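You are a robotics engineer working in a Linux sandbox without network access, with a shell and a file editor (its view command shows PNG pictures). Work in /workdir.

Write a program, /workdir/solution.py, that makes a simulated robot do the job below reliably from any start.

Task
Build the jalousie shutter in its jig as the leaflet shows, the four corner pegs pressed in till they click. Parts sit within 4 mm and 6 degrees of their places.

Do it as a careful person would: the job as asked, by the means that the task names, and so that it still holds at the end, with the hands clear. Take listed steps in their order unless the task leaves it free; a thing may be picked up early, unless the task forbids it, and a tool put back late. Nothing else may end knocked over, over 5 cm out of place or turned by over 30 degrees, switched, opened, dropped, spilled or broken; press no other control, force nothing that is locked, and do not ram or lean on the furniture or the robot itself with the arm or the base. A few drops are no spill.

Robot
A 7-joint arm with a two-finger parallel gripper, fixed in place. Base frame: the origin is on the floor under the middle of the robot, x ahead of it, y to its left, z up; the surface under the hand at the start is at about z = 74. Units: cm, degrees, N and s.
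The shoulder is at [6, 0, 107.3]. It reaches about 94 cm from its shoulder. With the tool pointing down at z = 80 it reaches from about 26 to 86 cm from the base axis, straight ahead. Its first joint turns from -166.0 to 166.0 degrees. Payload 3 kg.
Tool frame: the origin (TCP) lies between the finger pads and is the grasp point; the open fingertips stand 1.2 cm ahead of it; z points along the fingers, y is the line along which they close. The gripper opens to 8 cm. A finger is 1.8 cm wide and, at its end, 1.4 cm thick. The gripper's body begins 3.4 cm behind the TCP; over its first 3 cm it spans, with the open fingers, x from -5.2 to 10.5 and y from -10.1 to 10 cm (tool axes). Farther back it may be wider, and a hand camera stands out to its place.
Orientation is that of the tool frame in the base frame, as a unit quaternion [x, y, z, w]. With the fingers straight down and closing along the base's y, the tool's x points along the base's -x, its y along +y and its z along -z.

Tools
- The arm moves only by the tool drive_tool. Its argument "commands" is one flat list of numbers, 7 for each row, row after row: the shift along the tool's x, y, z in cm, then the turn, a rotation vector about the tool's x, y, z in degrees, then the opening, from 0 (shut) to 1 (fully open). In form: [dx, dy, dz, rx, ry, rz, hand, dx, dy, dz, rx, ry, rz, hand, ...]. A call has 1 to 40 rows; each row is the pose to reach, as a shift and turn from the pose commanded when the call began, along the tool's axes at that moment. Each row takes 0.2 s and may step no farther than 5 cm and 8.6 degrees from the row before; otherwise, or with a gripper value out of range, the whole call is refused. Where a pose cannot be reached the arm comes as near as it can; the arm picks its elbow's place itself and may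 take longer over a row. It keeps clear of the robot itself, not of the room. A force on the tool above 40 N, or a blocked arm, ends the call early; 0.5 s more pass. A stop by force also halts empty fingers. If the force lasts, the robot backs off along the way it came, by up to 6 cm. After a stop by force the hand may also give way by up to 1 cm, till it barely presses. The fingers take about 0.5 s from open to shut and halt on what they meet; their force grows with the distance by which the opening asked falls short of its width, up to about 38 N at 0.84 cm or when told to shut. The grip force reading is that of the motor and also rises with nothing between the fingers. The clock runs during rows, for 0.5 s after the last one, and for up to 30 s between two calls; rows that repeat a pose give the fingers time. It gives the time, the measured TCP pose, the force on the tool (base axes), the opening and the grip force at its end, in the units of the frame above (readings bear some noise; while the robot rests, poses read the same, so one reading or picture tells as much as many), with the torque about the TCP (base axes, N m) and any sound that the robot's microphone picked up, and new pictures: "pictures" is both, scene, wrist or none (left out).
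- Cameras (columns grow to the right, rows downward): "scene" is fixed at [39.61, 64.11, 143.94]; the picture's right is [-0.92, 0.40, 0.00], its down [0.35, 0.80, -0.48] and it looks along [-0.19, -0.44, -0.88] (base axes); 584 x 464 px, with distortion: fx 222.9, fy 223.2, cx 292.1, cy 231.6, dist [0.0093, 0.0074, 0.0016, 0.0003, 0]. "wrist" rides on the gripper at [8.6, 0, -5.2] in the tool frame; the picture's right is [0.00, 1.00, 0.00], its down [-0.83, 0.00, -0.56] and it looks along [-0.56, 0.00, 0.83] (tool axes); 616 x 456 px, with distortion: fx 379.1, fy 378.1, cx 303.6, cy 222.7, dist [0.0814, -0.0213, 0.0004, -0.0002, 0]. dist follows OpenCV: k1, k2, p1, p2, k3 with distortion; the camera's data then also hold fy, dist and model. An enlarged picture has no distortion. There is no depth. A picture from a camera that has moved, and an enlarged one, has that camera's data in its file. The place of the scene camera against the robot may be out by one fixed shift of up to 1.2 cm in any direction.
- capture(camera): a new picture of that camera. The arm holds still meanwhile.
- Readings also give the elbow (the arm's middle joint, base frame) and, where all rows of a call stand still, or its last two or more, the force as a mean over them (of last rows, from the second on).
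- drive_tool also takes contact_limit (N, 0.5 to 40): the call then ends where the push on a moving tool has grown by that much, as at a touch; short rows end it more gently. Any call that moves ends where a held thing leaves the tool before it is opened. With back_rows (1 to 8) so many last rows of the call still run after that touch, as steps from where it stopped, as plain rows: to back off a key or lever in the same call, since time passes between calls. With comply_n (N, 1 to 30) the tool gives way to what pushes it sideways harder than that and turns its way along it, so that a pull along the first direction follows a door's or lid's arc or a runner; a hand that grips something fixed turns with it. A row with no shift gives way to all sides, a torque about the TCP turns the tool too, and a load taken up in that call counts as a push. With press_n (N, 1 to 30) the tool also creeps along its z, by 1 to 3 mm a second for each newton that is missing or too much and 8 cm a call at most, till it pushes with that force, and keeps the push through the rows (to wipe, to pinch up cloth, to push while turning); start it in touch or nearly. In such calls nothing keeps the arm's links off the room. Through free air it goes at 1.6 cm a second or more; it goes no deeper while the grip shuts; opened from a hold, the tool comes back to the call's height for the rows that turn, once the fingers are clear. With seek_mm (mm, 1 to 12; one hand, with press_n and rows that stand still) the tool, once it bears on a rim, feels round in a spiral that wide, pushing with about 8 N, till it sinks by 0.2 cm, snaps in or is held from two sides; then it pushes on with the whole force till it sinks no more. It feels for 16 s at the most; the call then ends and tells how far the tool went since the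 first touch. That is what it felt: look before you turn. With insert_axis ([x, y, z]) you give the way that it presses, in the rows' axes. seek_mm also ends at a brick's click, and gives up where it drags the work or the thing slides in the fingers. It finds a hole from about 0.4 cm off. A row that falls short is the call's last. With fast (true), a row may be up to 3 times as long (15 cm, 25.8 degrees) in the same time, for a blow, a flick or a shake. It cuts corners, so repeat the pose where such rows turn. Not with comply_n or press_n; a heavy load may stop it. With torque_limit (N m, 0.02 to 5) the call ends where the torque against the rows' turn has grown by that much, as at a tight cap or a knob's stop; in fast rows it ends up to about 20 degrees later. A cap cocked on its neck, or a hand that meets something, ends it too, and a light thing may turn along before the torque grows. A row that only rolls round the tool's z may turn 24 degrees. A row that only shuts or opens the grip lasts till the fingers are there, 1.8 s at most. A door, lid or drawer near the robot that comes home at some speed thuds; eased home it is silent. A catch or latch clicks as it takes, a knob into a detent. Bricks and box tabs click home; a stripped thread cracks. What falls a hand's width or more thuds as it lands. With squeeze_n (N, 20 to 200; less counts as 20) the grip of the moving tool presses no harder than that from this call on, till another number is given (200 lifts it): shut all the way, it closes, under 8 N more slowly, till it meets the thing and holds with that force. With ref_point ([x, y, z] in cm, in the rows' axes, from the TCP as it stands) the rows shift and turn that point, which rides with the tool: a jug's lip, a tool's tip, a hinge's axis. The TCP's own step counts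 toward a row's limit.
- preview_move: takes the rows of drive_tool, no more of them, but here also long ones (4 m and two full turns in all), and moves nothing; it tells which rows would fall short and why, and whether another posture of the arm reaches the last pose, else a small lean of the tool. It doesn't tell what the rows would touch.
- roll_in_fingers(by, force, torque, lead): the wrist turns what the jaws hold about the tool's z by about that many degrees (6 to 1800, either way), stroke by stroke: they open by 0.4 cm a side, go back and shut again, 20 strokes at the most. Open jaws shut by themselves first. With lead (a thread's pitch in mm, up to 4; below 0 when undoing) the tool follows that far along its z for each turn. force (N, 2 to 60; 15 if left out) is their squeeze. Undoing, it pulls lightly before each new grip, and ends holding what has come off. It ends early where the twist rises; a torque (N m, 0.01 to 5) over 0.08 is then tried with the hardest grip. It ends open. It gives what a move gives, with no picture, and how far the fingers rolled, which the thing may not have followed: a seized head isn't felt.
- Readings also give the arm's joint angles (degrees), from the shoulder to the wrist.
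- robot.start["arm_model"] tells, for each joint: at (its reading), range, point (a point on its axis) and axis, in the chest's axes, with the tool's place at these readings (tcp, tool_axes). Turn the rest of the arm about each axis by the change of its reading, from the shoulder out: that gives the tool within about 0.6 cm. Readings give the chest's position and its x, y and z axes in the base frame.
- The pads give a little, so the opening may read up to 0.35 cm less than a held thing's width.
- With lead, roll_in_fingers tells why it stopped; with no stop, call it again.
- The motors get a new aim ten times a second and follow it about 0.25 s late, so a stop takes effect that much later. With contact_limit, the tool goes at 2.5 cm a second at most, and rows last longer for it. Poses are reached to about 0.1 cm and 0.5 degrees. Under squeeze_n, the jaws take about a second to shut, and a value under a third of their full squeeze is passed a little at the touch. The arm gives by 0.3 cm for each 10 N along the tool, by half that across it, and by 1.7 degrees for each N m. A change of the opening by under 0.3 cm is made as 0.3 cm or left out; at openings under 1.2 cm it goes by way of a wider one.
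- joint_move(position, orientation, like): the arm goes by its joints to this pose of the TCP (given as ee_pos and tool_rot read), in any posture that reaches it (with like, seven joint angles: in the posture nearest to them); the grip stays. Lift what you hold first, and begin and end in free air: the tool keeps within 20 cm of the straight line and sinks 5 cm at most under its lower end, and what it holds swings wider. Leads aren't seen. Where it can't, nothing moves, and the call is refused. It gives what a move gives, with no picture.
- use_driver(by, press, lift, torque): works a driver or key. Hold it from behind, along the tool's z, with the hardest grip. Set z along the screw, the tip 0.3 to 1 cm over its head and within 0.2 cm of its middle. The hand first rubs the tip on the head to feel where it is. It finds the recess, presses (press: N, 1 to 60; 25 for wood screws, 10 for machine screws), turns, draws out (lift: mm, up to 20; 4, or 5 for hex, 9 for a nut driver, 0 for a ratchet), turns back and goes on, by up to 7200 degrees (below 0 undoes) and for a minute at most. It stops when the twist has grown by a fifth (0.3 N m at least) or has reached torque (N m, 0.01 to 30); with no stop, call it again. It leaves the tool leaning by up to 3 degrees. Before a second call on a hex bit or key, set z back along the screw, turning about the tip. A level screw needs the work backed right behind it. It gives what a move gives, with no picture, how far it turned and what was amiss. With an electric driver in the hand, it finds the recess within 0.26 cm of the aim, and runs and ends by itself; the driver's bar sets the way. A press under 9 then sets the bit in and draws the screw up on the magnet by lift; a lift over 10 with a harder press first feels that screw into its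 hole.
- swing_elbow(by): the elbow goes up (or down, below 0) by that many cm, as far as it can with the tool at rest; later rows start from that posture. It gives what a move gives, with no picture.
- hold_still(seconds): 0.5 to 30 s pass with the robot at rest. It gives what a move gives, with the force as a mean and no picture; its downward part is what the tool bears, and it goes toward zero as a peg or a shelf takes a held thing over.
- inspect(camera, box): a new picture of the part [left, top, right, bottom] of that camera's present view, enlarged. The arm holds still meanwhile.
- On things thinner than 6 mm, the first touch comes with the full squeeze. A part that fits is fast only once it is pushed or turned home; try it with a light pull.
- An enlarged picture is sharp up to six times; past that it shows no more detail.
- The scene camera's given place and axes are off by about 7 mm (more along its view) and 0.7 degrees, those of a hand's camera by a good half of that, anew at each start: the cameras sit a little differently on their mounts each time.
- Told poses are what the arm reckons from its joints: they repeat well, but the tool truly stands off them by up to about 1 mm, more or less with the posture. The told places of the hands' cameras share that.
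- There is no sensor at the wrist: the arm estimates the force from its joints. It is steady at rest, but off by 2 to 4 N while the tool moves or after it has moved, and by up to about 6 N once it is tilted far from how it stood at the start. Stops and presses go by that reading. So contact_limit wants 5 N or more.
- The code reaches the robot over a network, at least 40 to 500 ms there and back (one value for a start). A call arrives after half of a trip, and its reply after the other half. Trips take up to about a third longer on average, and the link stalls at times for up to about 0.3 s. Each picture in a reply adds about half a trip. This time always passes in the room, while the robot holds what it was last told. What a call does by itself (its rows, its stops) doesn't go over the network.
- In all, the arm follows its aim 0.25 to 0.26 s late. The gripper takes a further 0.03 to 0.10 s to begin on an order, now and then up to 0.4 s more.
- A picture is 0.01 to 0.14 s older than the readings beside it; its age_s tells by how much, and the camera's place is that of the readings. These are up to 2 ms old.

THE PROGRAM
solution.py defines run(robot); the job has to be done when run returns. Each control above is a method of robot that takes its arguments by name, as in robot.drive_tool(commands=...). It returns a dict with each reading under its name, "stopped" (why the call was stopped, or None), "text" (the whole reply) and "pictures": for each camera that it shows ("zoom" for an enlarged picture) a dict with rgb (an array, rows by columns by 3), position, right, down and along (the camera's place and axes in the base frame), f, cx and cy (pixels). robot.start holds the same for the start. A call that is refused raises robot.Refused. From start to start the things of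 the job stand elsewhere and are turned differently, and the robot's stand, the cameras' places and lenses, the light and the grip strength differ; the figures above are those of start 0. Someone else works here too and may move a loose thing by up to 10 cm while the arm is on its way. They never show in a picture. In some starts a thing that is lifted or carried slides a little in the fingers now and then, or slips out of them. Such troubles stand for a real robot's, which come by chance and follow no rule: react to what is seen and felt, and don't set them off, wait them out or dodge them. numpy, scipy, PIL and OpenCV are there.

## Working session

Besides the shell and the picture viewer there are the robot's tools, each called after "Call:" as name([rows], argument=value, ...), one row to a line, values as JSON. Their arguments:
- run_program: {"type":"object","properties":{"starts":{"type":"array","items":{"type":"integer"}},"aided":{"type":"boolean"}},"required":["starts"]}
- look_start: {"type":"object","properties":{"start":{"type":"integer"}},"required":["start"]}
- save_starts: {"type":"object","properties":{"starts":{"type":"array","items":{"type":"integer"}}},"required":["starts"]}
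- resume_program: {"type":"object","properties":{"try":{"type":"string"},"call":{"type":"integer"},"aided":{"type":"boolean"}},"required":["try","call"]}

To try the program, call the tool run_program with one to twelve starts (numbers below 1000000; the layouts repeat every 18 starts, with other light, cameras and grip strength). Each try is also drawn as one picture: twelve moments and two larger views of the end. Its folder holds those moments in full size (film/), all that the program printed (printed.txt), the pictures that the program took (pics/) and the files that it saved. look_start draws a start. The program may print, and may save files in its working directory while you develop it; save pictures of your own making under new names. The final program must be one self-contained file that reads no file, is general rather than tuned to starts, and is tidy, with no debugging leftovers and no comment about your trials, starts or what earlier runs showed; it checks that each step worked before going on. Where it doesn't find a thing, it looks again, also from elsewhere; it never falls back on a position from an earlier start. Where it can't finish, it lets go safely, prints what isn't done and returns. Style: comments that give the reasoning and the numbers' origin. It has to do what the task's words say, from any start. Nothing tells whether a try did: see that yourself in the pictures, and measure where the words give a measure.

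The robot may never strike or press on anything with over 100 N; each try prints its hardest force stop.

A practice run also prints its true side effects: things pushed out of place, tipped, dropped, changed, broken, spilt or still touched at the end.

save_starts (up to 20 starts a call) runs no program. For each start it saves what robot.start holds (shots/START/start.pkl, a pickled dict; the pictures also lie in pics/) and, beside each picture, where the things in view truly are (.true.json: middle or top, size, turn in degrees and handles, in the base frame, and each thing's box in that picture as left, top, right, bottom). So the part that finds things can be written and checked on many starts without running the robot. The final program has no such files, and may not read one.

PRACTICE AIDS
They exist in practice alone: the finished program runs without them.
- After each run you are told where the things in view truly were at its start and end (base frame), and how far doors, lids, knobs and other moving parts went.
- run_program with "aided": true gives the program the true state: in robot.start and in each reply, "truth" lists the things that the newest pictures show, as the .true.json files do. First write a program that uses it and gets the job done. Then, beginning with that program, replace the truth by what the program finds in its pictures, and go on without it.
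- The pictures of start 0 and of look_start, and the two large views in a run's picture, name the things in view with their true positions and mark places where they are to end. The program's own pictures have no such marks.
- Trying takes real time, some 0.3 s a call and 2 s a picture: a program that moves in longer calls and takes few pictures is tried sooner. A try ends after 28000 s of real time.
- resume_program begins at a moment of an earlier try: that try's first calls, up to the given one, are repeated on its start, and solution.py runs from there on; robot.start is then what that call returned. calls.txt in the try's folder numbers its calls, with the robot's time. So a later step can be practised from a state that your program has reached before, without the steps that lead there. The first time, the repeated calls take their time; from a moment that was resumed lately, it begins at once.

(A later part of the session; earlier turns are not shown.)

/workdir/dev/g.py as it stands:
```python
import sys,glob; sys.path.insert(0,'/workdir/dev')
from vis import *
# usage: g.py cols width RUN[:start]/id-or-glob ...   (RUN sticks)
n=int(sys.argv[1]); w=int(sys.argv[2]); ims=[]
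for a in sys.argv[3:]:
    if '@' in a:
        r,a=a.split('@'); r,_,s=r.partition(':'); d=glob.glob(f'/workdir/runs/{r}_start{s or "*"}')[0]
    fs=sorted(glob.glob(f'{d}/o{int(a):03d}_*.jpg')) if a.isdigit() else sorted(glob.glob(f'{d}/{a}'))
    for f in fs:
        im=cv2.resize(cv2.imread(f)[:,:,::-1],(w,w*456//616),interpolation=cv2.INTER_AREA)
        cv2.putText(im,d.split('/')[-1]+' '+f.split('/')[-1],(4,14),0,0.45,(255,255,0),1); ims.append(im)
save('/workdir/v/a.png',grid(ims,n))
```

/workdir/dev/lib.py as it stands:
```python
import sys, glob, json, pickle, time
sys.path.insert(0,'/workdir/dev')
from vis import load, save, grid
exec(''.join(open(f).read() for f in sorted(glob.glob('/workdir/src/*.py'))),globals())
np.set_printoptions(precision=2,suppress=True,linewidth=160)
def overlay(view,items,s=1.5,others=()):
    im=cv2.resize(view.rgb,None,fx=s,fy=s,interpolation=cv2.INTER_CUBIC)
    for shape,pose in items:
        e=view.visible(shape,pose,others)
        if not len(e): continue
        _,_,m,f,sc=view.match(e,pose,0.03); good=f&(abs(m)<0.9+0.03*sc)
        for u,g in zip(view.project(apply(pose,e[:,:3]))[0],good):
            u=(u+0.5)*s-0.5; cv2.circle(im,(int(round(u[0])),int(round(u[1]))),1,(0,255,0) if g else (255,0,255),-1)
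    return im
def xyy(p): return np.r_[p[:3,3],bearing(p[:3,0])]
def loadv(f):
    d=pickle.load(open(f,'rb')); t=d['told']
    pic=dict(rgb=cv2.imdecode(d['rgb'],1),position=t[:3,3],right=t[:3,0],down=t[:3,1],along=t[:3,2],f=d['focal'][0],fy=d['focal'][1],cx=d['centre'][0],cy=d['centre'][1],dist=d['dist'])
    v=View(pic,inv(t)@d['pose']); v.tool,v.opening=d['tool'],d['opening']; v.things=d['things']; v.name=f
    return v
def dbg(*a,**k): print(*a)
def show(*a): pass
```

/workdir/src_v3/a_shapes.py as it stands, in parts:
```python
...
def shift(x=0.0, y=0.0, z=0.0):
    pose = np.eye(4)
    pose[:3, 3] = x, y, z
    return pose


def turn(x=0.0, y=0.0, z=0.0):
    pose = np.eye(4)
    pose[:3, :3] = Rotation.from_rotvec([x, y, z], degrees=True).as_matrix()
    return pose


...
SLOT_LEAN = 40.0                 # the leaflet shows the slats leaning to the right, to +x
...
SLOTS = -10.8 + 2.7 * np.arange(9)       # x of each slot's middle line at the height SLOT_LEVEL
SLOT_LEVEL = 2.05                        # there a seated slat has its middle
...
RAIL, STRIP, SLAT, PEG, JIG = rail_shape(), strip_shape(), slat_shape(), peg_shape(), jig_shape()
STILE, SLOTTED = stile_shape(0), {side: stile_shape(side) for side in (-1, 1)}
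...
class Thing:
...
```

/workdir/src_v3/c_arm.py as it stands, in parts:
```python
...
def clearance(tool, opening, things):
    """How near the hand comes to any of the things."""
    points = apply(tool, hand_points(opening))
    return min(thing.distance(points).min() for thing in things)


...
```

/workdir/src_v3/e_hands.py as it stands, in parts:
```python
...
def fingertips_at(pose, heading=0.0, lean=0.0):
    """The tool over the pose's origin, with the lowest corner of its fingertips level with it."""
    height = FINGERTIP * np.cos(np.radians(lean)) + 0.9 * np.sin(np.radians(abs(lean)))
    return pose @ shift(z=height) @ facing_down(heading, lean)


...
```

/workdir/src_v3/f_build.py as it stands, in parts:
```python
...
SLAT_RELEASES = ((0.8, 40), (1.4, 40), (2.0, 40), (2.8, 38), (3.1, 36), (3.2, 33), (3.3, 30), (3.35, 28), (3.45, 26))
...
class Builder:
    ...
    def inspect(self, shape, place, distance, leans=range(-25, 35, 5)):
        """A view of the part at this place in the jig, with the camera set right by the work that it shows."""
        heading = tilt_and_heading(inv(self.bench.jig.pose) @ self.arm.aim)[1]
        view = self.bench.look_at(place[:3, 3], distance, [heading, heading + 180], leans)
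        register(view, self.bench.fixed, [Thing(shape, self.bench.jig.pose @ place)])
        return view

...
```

View /workdir/v/a.png

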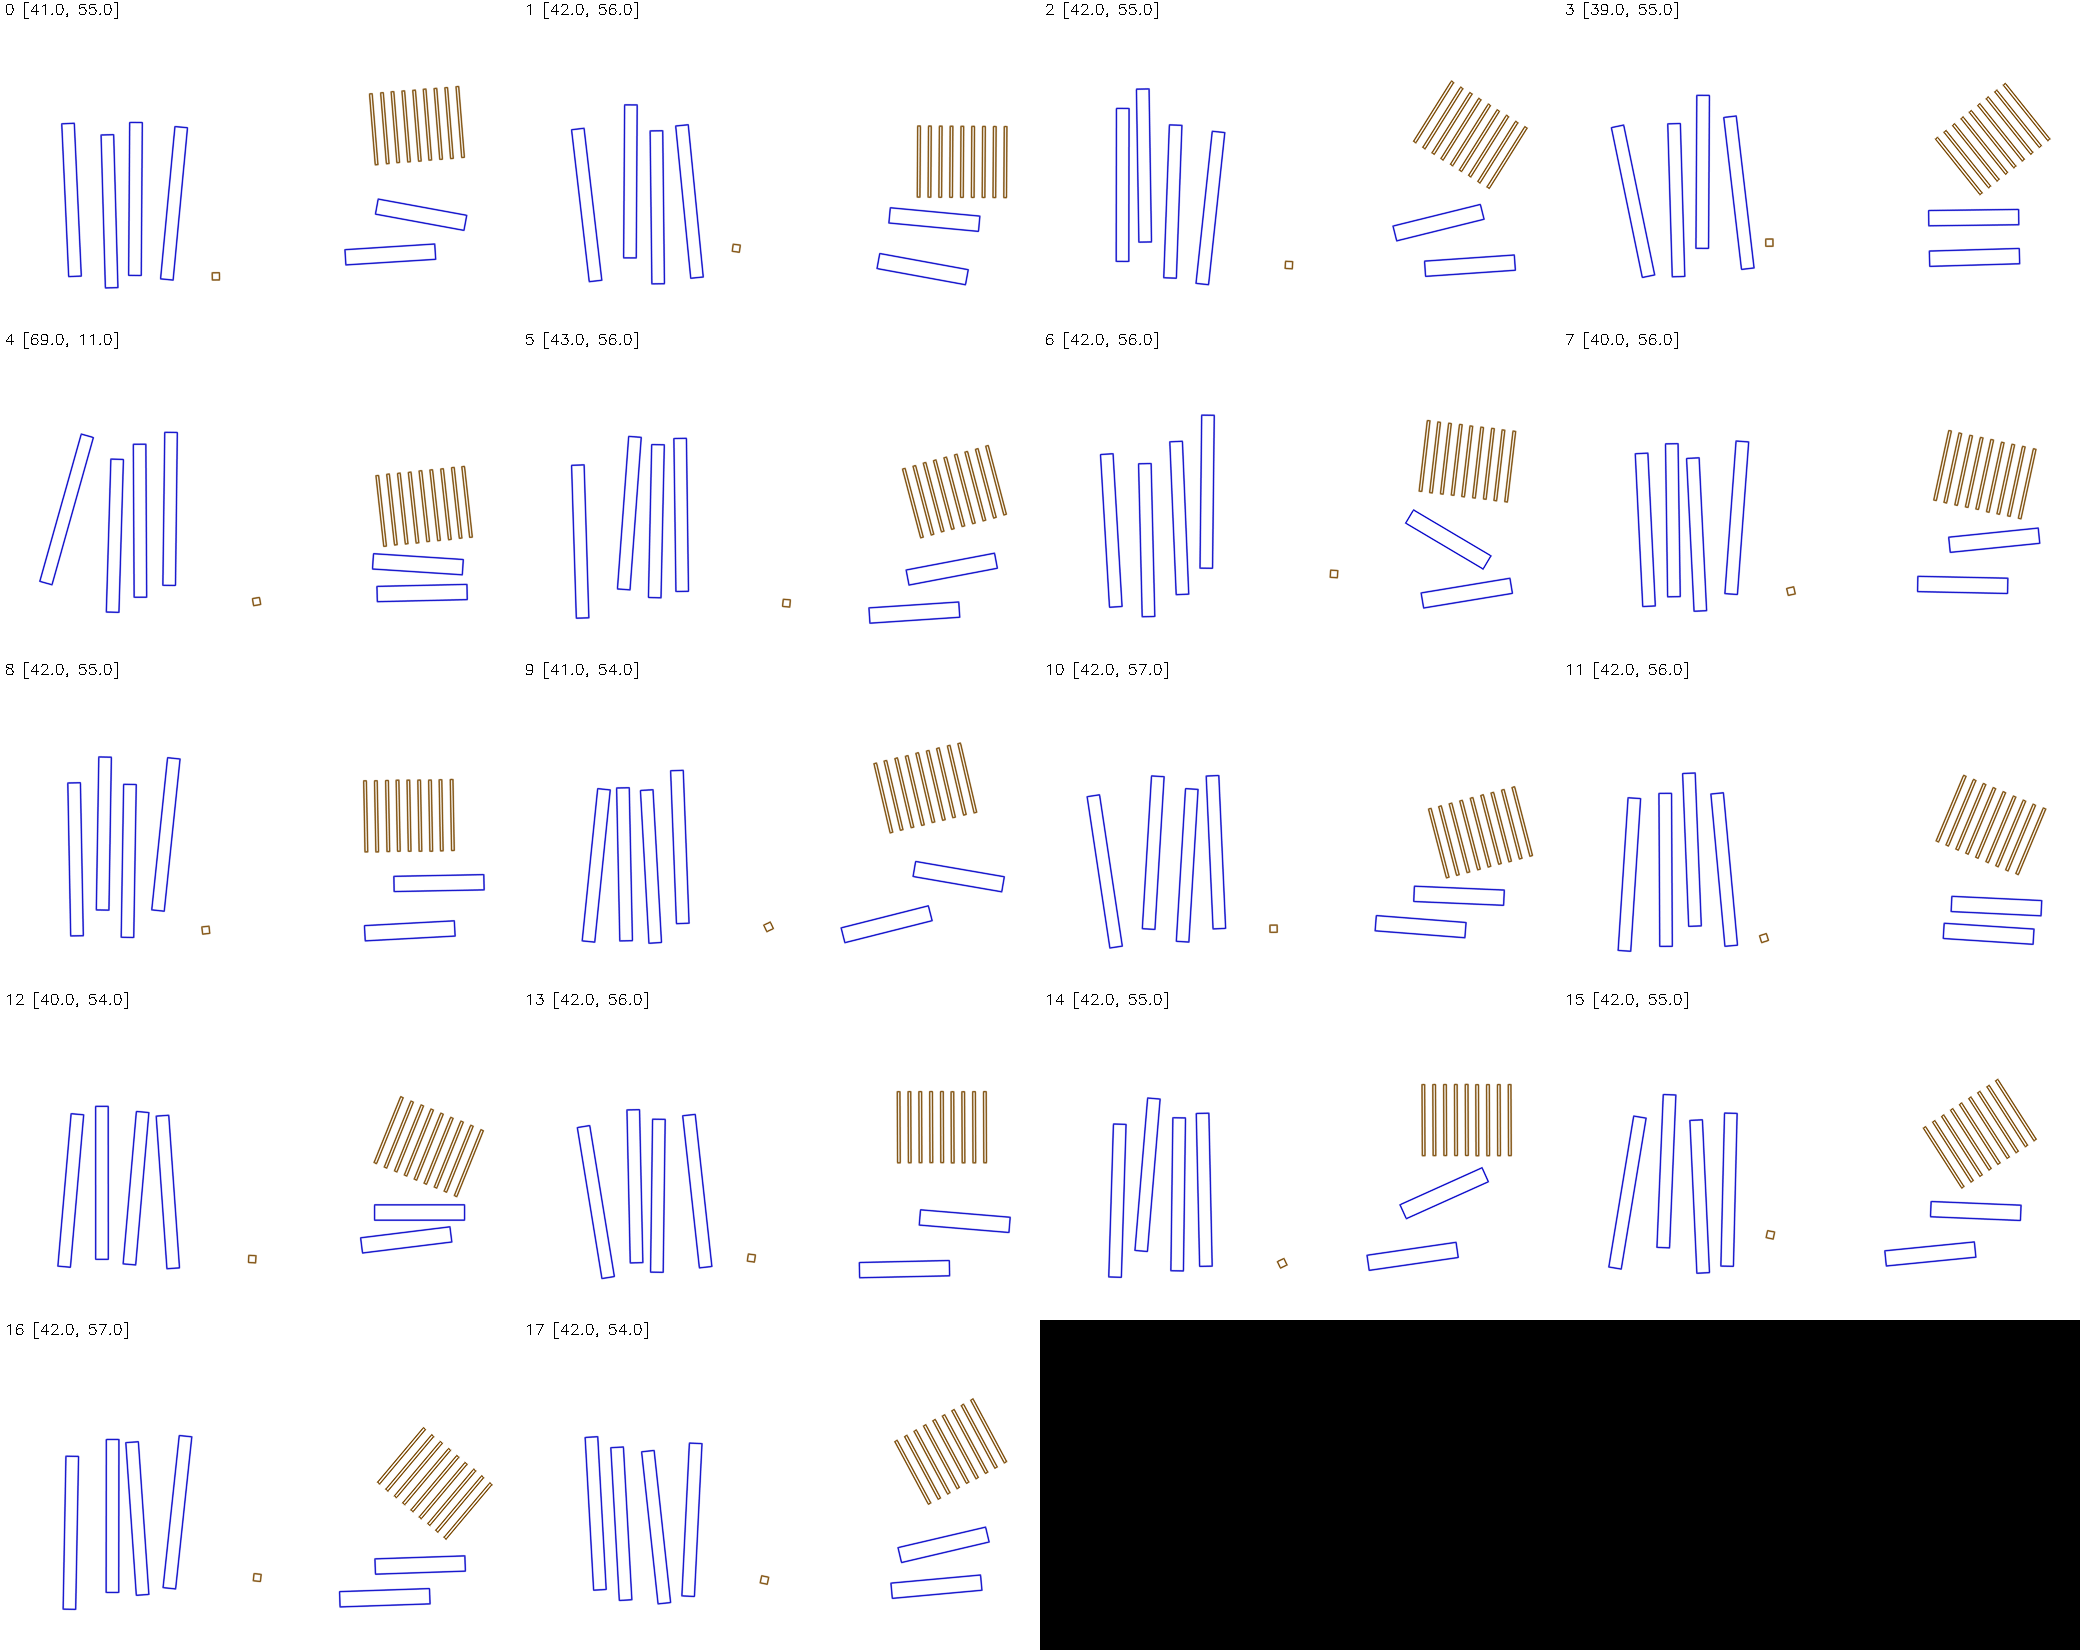

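```bash
cd /workdir && grep -h "^slat [0-9]" runs/023_start7/log.txt | tr '\n' ';'; echo; grep -h "^slat [0-9]" runs/023_start9/log.txt | tr '\n' ';'; echo; grep -h "^plan" runs/023_start*/log.txt | awk '{print $2,$3,$4}' | sort | uniq -c | sort -k2,2 -k3,3n | awk '{printf "%s %s %s %s; ", $1,$2,$3,$4}'; cat > dev/t1.py <<'E'
from lib import *
old=hand_points
def mk(profile):
    def hp(opening):
        p=old(opening)[42:]
        f=[(x*(0.9 if z>0.3 else 1.0), side*(opening/2+y), z) for x in (-1,0,1) for side in (-1,1) for y,z in ((0,1.2),(0.7,1.2),*profile)]
        return np.vstack([f,p])
    return hp
hull=[(1.4+1.2*(1.2-z)/3.6,z) for z in np.arange(1.2,-2.5,-0.4)]
mid=[(np.interp(-z,[-1.2,-0.4,2.4],[1.4,1.4,2.6]),z) for z in np.arange(1.2,-2.5,-0.4)]
fixed=[Thing(JIG,np.eye(4))]+[Thing(RAIL,shift(e*15.34,0,1.9)@turn(z=90)) for e in (-1,1)]+[Thing(STILE,shift(0,e*8.6,1.9)) for e in (-1,1)]
seats=[shift(x,0,SLOT_LEVEL)@turn(y=SLOT_LEAN)@turn(z=90) for x in SLOTS]
for name,hp in (('old',old),('mid',mk(mid)),('hull',mk(hull))):
    hand_points=hp
    for k,seat in enumerate(seats):
        grasp=fingertips_at(shift(-2,0,1.9-1.85),0,0)
        def slat_at(out, lean, aside=0.0): return seat @ shift(0, -aside, out - 1.9) @ turn(x=lean - SLOT_LEAN) @ shift(z=1.9)
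        ob=fixed+[Thing(SLAT,s) for s in seats[:k]]
        r=[min(clearance(slat_at(out,rel[1])@grasp,2.0,ob) for out in np.arange(rel[0],7.5,0.3)) for rel in SLAT_RELEASES]
        print(name,k,np.array(r),SLAT_RELEASES[np.argmax(np.minimum(r,0.25))])
E
cd dev; python3 t1.py
```

```text
slat 1.4 40;slat 1.4 40;slat 1.4 40;slat 1.4 40;slat 3.3 30;slat 3.35 28;slat 3.3 30;slat 2.8 38;slat 3.45 26;
slat 1.4 40;slat 1.4 40;slat 1.4 40;slat 1.4 40;slat 3.3 30;slat 3.3 30;slat 3.3 30;slat 2.8 38;slat 3.45 26;
1 cover strip 3.3; 1 cover strip 3.5; 1 cover strip 3.7; 3 cover strip 3.1; 6 cover strip 3.2; 3 peg 0.8 grasp; 1 peg 0.9 grasp; 6 peg 1.0 grasp; 1 peg 1.1 grasp; 1 peg 1.2 grasp; 2 peg 1.3 grasp; 1 peg 1.5 grasp; 2 peg 1.9 grasp; 2 peg 2.1 grasp; 1 peg 2.4 grasp; 1 peg 2.9 grasp; 1 peg 3.6 grasp; 1 peg 3.9 grasp; 2 peg 4.8 grasp; 2 peg 5.2 grasp; 1 peg 5.3 grasp; 3 peg 5.4 grasp; 2 peg 5.7 grasp; 2 rail 1.7 grasp; 1 rail 1.8 grasp; 5 rail 1.9 grasp; 1 rail 2.0 grasp; 1 rail 2.1 grasp; 2 rail 2.2 grasp; 1 rail 2.3 grasp; 1 rail 2.4 grasp; 1 slat 0.6 grasp; 1 slat 0.7 grasp; 1 slat 0.8 grasp; 1 slat 1.0 grasp; 1 slat 1.8 grasp; 1 slat 2.6 grasp; 1 slat 4.6 grasp; 6 slat 4.7 grasp; 7 slat 4.8 grasp; 7 slat 4.9 grasp; 5 slat 5.0 grasp; 7 slat 5.1 grasp; 4 slat 5.2 grasp; 5 slat 5.3 grasp; 3 slat 5.4 grasp; 1 slat 5.5 grasp; 2 slat 5.6 grasp; 6 stile 2.7 grasp; 5 stile 2.8 grasp; 1 stile 4.2 grasp; old 0 [0.22 0.68 1.14 2.15 2.78 3.2  3.22 3.29 3.38] (1.4, 40)
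old 1 [0.22 0.68 1.14 2.15 2.78 2.79 2.76 2.72 2.73] (1.4, 40)
old 2 [0.22 0.68 1.14 2.15 2.78 2.79 2.76 2.72 2.73] (1.4, 40)
old 3 [0.22 0.68 1.14 1.57 1.84 2.28 2.74 2.72 2.73] (1.4, 40)
old 4 [-0.54 -0.54 -0.54 -0.32 -0.11  0.24  0.77  1.23  1.73] (3.3, 30)
old 5 [-0.94 -0.94 -0.94 -0.94 -0.88 -0.34  0.34  0.78  1.25] (3.3, 30)
old 6 [-0.93 -0.93 -0.93 -0.73 -0.19  0.2   0.65  1.04  1.43] (3.3, 30)
old 7 [-0.87 -0.58 -0.12  0.62  0.87  0.98  1.09  1.19  1.26] (2.8, 38)
old 8 [-0.94 -0.94 -0.94 -0.83 -0.66 -0.43 -0.19 -0.04  0.14] (3.45, 26)
mid 0 [0.22 0.68 1.14 2.15 2.78 3.2  3.22 3.29 3.38] (1.4, 40)
mid 1 [0.22 0.68 1.14 2.15 2.78 2.79 2.76 2.72 2.73] (1.4, 40)
mid 2 [0.22 0.68 1.14 2.15 2.78 2.79 2.76 2.72 2.73] (1.4, 40)
mid 3 [0.22 0.68 1.14 1.57 1.84 2.28 2.74 2.72 2.73] (1.4, 40)
mid 4 [-0.54 -0.54 -0.54 -0.32 -0.11  0.24  0.77  1.23  1.73] (3.3, 30)
mid 5 [-0.94 -0.94 -0.94 -0.94 -0.88 -0.34  0.34  0.78  1.25] (3.3, 30)
mid 6 [-0.93 -0.93 -0.93 -0.73 -0.19  0.2   0.65  1.04  1.43] (3.3, 30)
mid 7 [-0.87 -0.58 -0.12  0.62  0.87  0.98  1.09  1.19  1.26] (2.8, 38)
mid 8 [-0.94 -0.94 -0.94 -0.83 -0.66 -0.43 -0.19 -0.04  0.14] (3.45, 26)
hull 0 [0.22 0.68 1.14 2.15 2.78 3.2  3.22 3.29 3.38] (1.4, 40)
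hull 1 [0.22 0.68 1.14 2.15 2.78 2.79 2.76 2.72 2.73] (1.4, 40)
hull 2 [0.22 0.68 1.14 2.15 2.78 2.79 2.76 2.72 2.73] (1.4, 40)
hull 3 [0.22 0.68 1.14 1.57 1.84 2.28 2.74 2.72 2.73] (1.4, 40)
hull 4 [-0.54 -0.54 -0.54 -0.32 -0.11  0.24  0.77  1.23  1.73] (3.3, 30)
hull 5 [-0.94 -0.94 -0.94 -0.94 -0.88 -0.34  0.34  0.78  1.25] (3.3, 30)
hull 6 [-0.93 -0.93 -0.93 -0.73 -0.19  0.2   0.65  1.04  1.43] (3.3, 30)
hull 7 [-0.87 -0.58 -0.12  0.62  0.87  0.98  1.09  1.19  1.26] (2.8, 38)
hull 8 [-0.94 -0.94 -0.94 -0.83 -0.66 -0.43 -0.19 -0.04  0.14] (3.45, 26)
```

```bash
cd /workdir && awk '$2>698 && $2<706' runs/023_start6/calls.txt | cut -c1-150; cp solution.py /tmp/keep.py; cat > solution.py <<'E'
def run(robot):
    r = robot.capture(camera='wrist')
    r = robot.inspect(camera='wrist', box=[130, 220, 430, 442])
    print(r['text'][:300])
    robot.inspect(camera='scene', box=[230, 260, 330, 340])
E
```

```text
228 699.5 s drive_tool
229 702.2 s drive_tool
230 703.3 s drive_tool
231 705.1 s drive_tool
```

Call:
resume_program(try="023_start6", call=229)

```text
start 6: the program ran to its end; ended at 703 s after 3 calls; force stops 0; side effects: none; picture: runs/024_start6/film.png
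truly, at the start (base frame, cm): short blue rail middle [53.0, 18.2, 75.9], turned 54.0 degrees; slotted blue stile middle [28.5, 75.1, 75.9], turned 44.0 degrees; dark blue cover strip middle [11.4, 77.1, 74.5], turned 46.0 degrees; short blue rail middle [58.6, 29.5, 75.9], turned 14.0 degrees; slotted blue stile middle [20.0, 75.4, 75.9], turned 47.0 degrees; dark blue cover strip middle [7.4, 84.2, 74.5], turned 48.0 degrees; white slat middle [68.1, 46.3, 76.7], turned -52.0 degrees; white slat middle [69.5, 44.4, 76.7], turned -52.0 degrees; white slat middle [71.0, 42.5, 76.7], turned -52.0 degrees; white slat middle [72.5, 40.6, 76.7], turned -52.0 degrees; white slat middle [73.9, 38.7, 76.7], turned -52.0 degrees; white slat middle [75.4, 36.8, 76.7], turned -52.0 degrees; white slat middle [76.9, 34.9, 76.7], turned -52.0 degrees; white slat middle [78.3, 33.0, 76.7], turned -52.0 degrees; white slat middle [79.8, 31.1, 76.7], turned -52.0 degrees; corner peg middle [35.3, 42.2, 77.3], turned -49.0 degrees
truly, at the end (base frame, cm): short blue rail middle [51.8, 44.3, 76.8], turned 135.0 degrees; slotted blue stile middle [34.9, 49.1, 76.8], turned -45.0 degrees; dark blue cover strip middle [47.1, 61.3, 79.2], turned 135.0 degrees; short blue rail middle [30.2, 66.0, 76.8], turned -45.0 degrees; slotted blue stile middle [47.1, 61.3, 76.8], turned -45.0 degrees; dark blue cover strip middle [35.0, 49.1, 79.2], turned 135.0 degrees; white slat middle [33.3, 62.8, 76.9], turned -45.0 degrees; white slat middle [35.3, 61.0, 76.9], turned -45.0 degrees; white slat middle [37.2, 59.1, 76.9], turned -45.0 degrees; white slat middle [39.1, 57.2, 76.9], turned -45.0 degrees; white slat middle [41.0, 55.2, 76.9], turned -45.0 degrees; white slat middle [42.8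, 53.2, 76.9], turned -45.0 degrees; white slat middle [44.8, 51.4, 76.9], turned -45.0 degrees; white slat middle [46.7, 49.5, 76.9], turned -45.0 degrees; white slat middle [48.6, 47.6, 76.9], turned -45.0 degrees; corner peg middle [36.3, 72.1, 78.1], turned -89.0 degrees
2.08 times; it has an f, cx and cy of its own
```

```bash
cd /workdir && cp /tmp/keep.py solution.py; ls runs/024_start6/pics | tail; python3 dev/g.py 2 900 024@'pics/*.png'
```

```text
276_wrist.json
276_wrist.png
277_zoom.json
277_zoom.png
278_zoom.json
278_zoom.png
```

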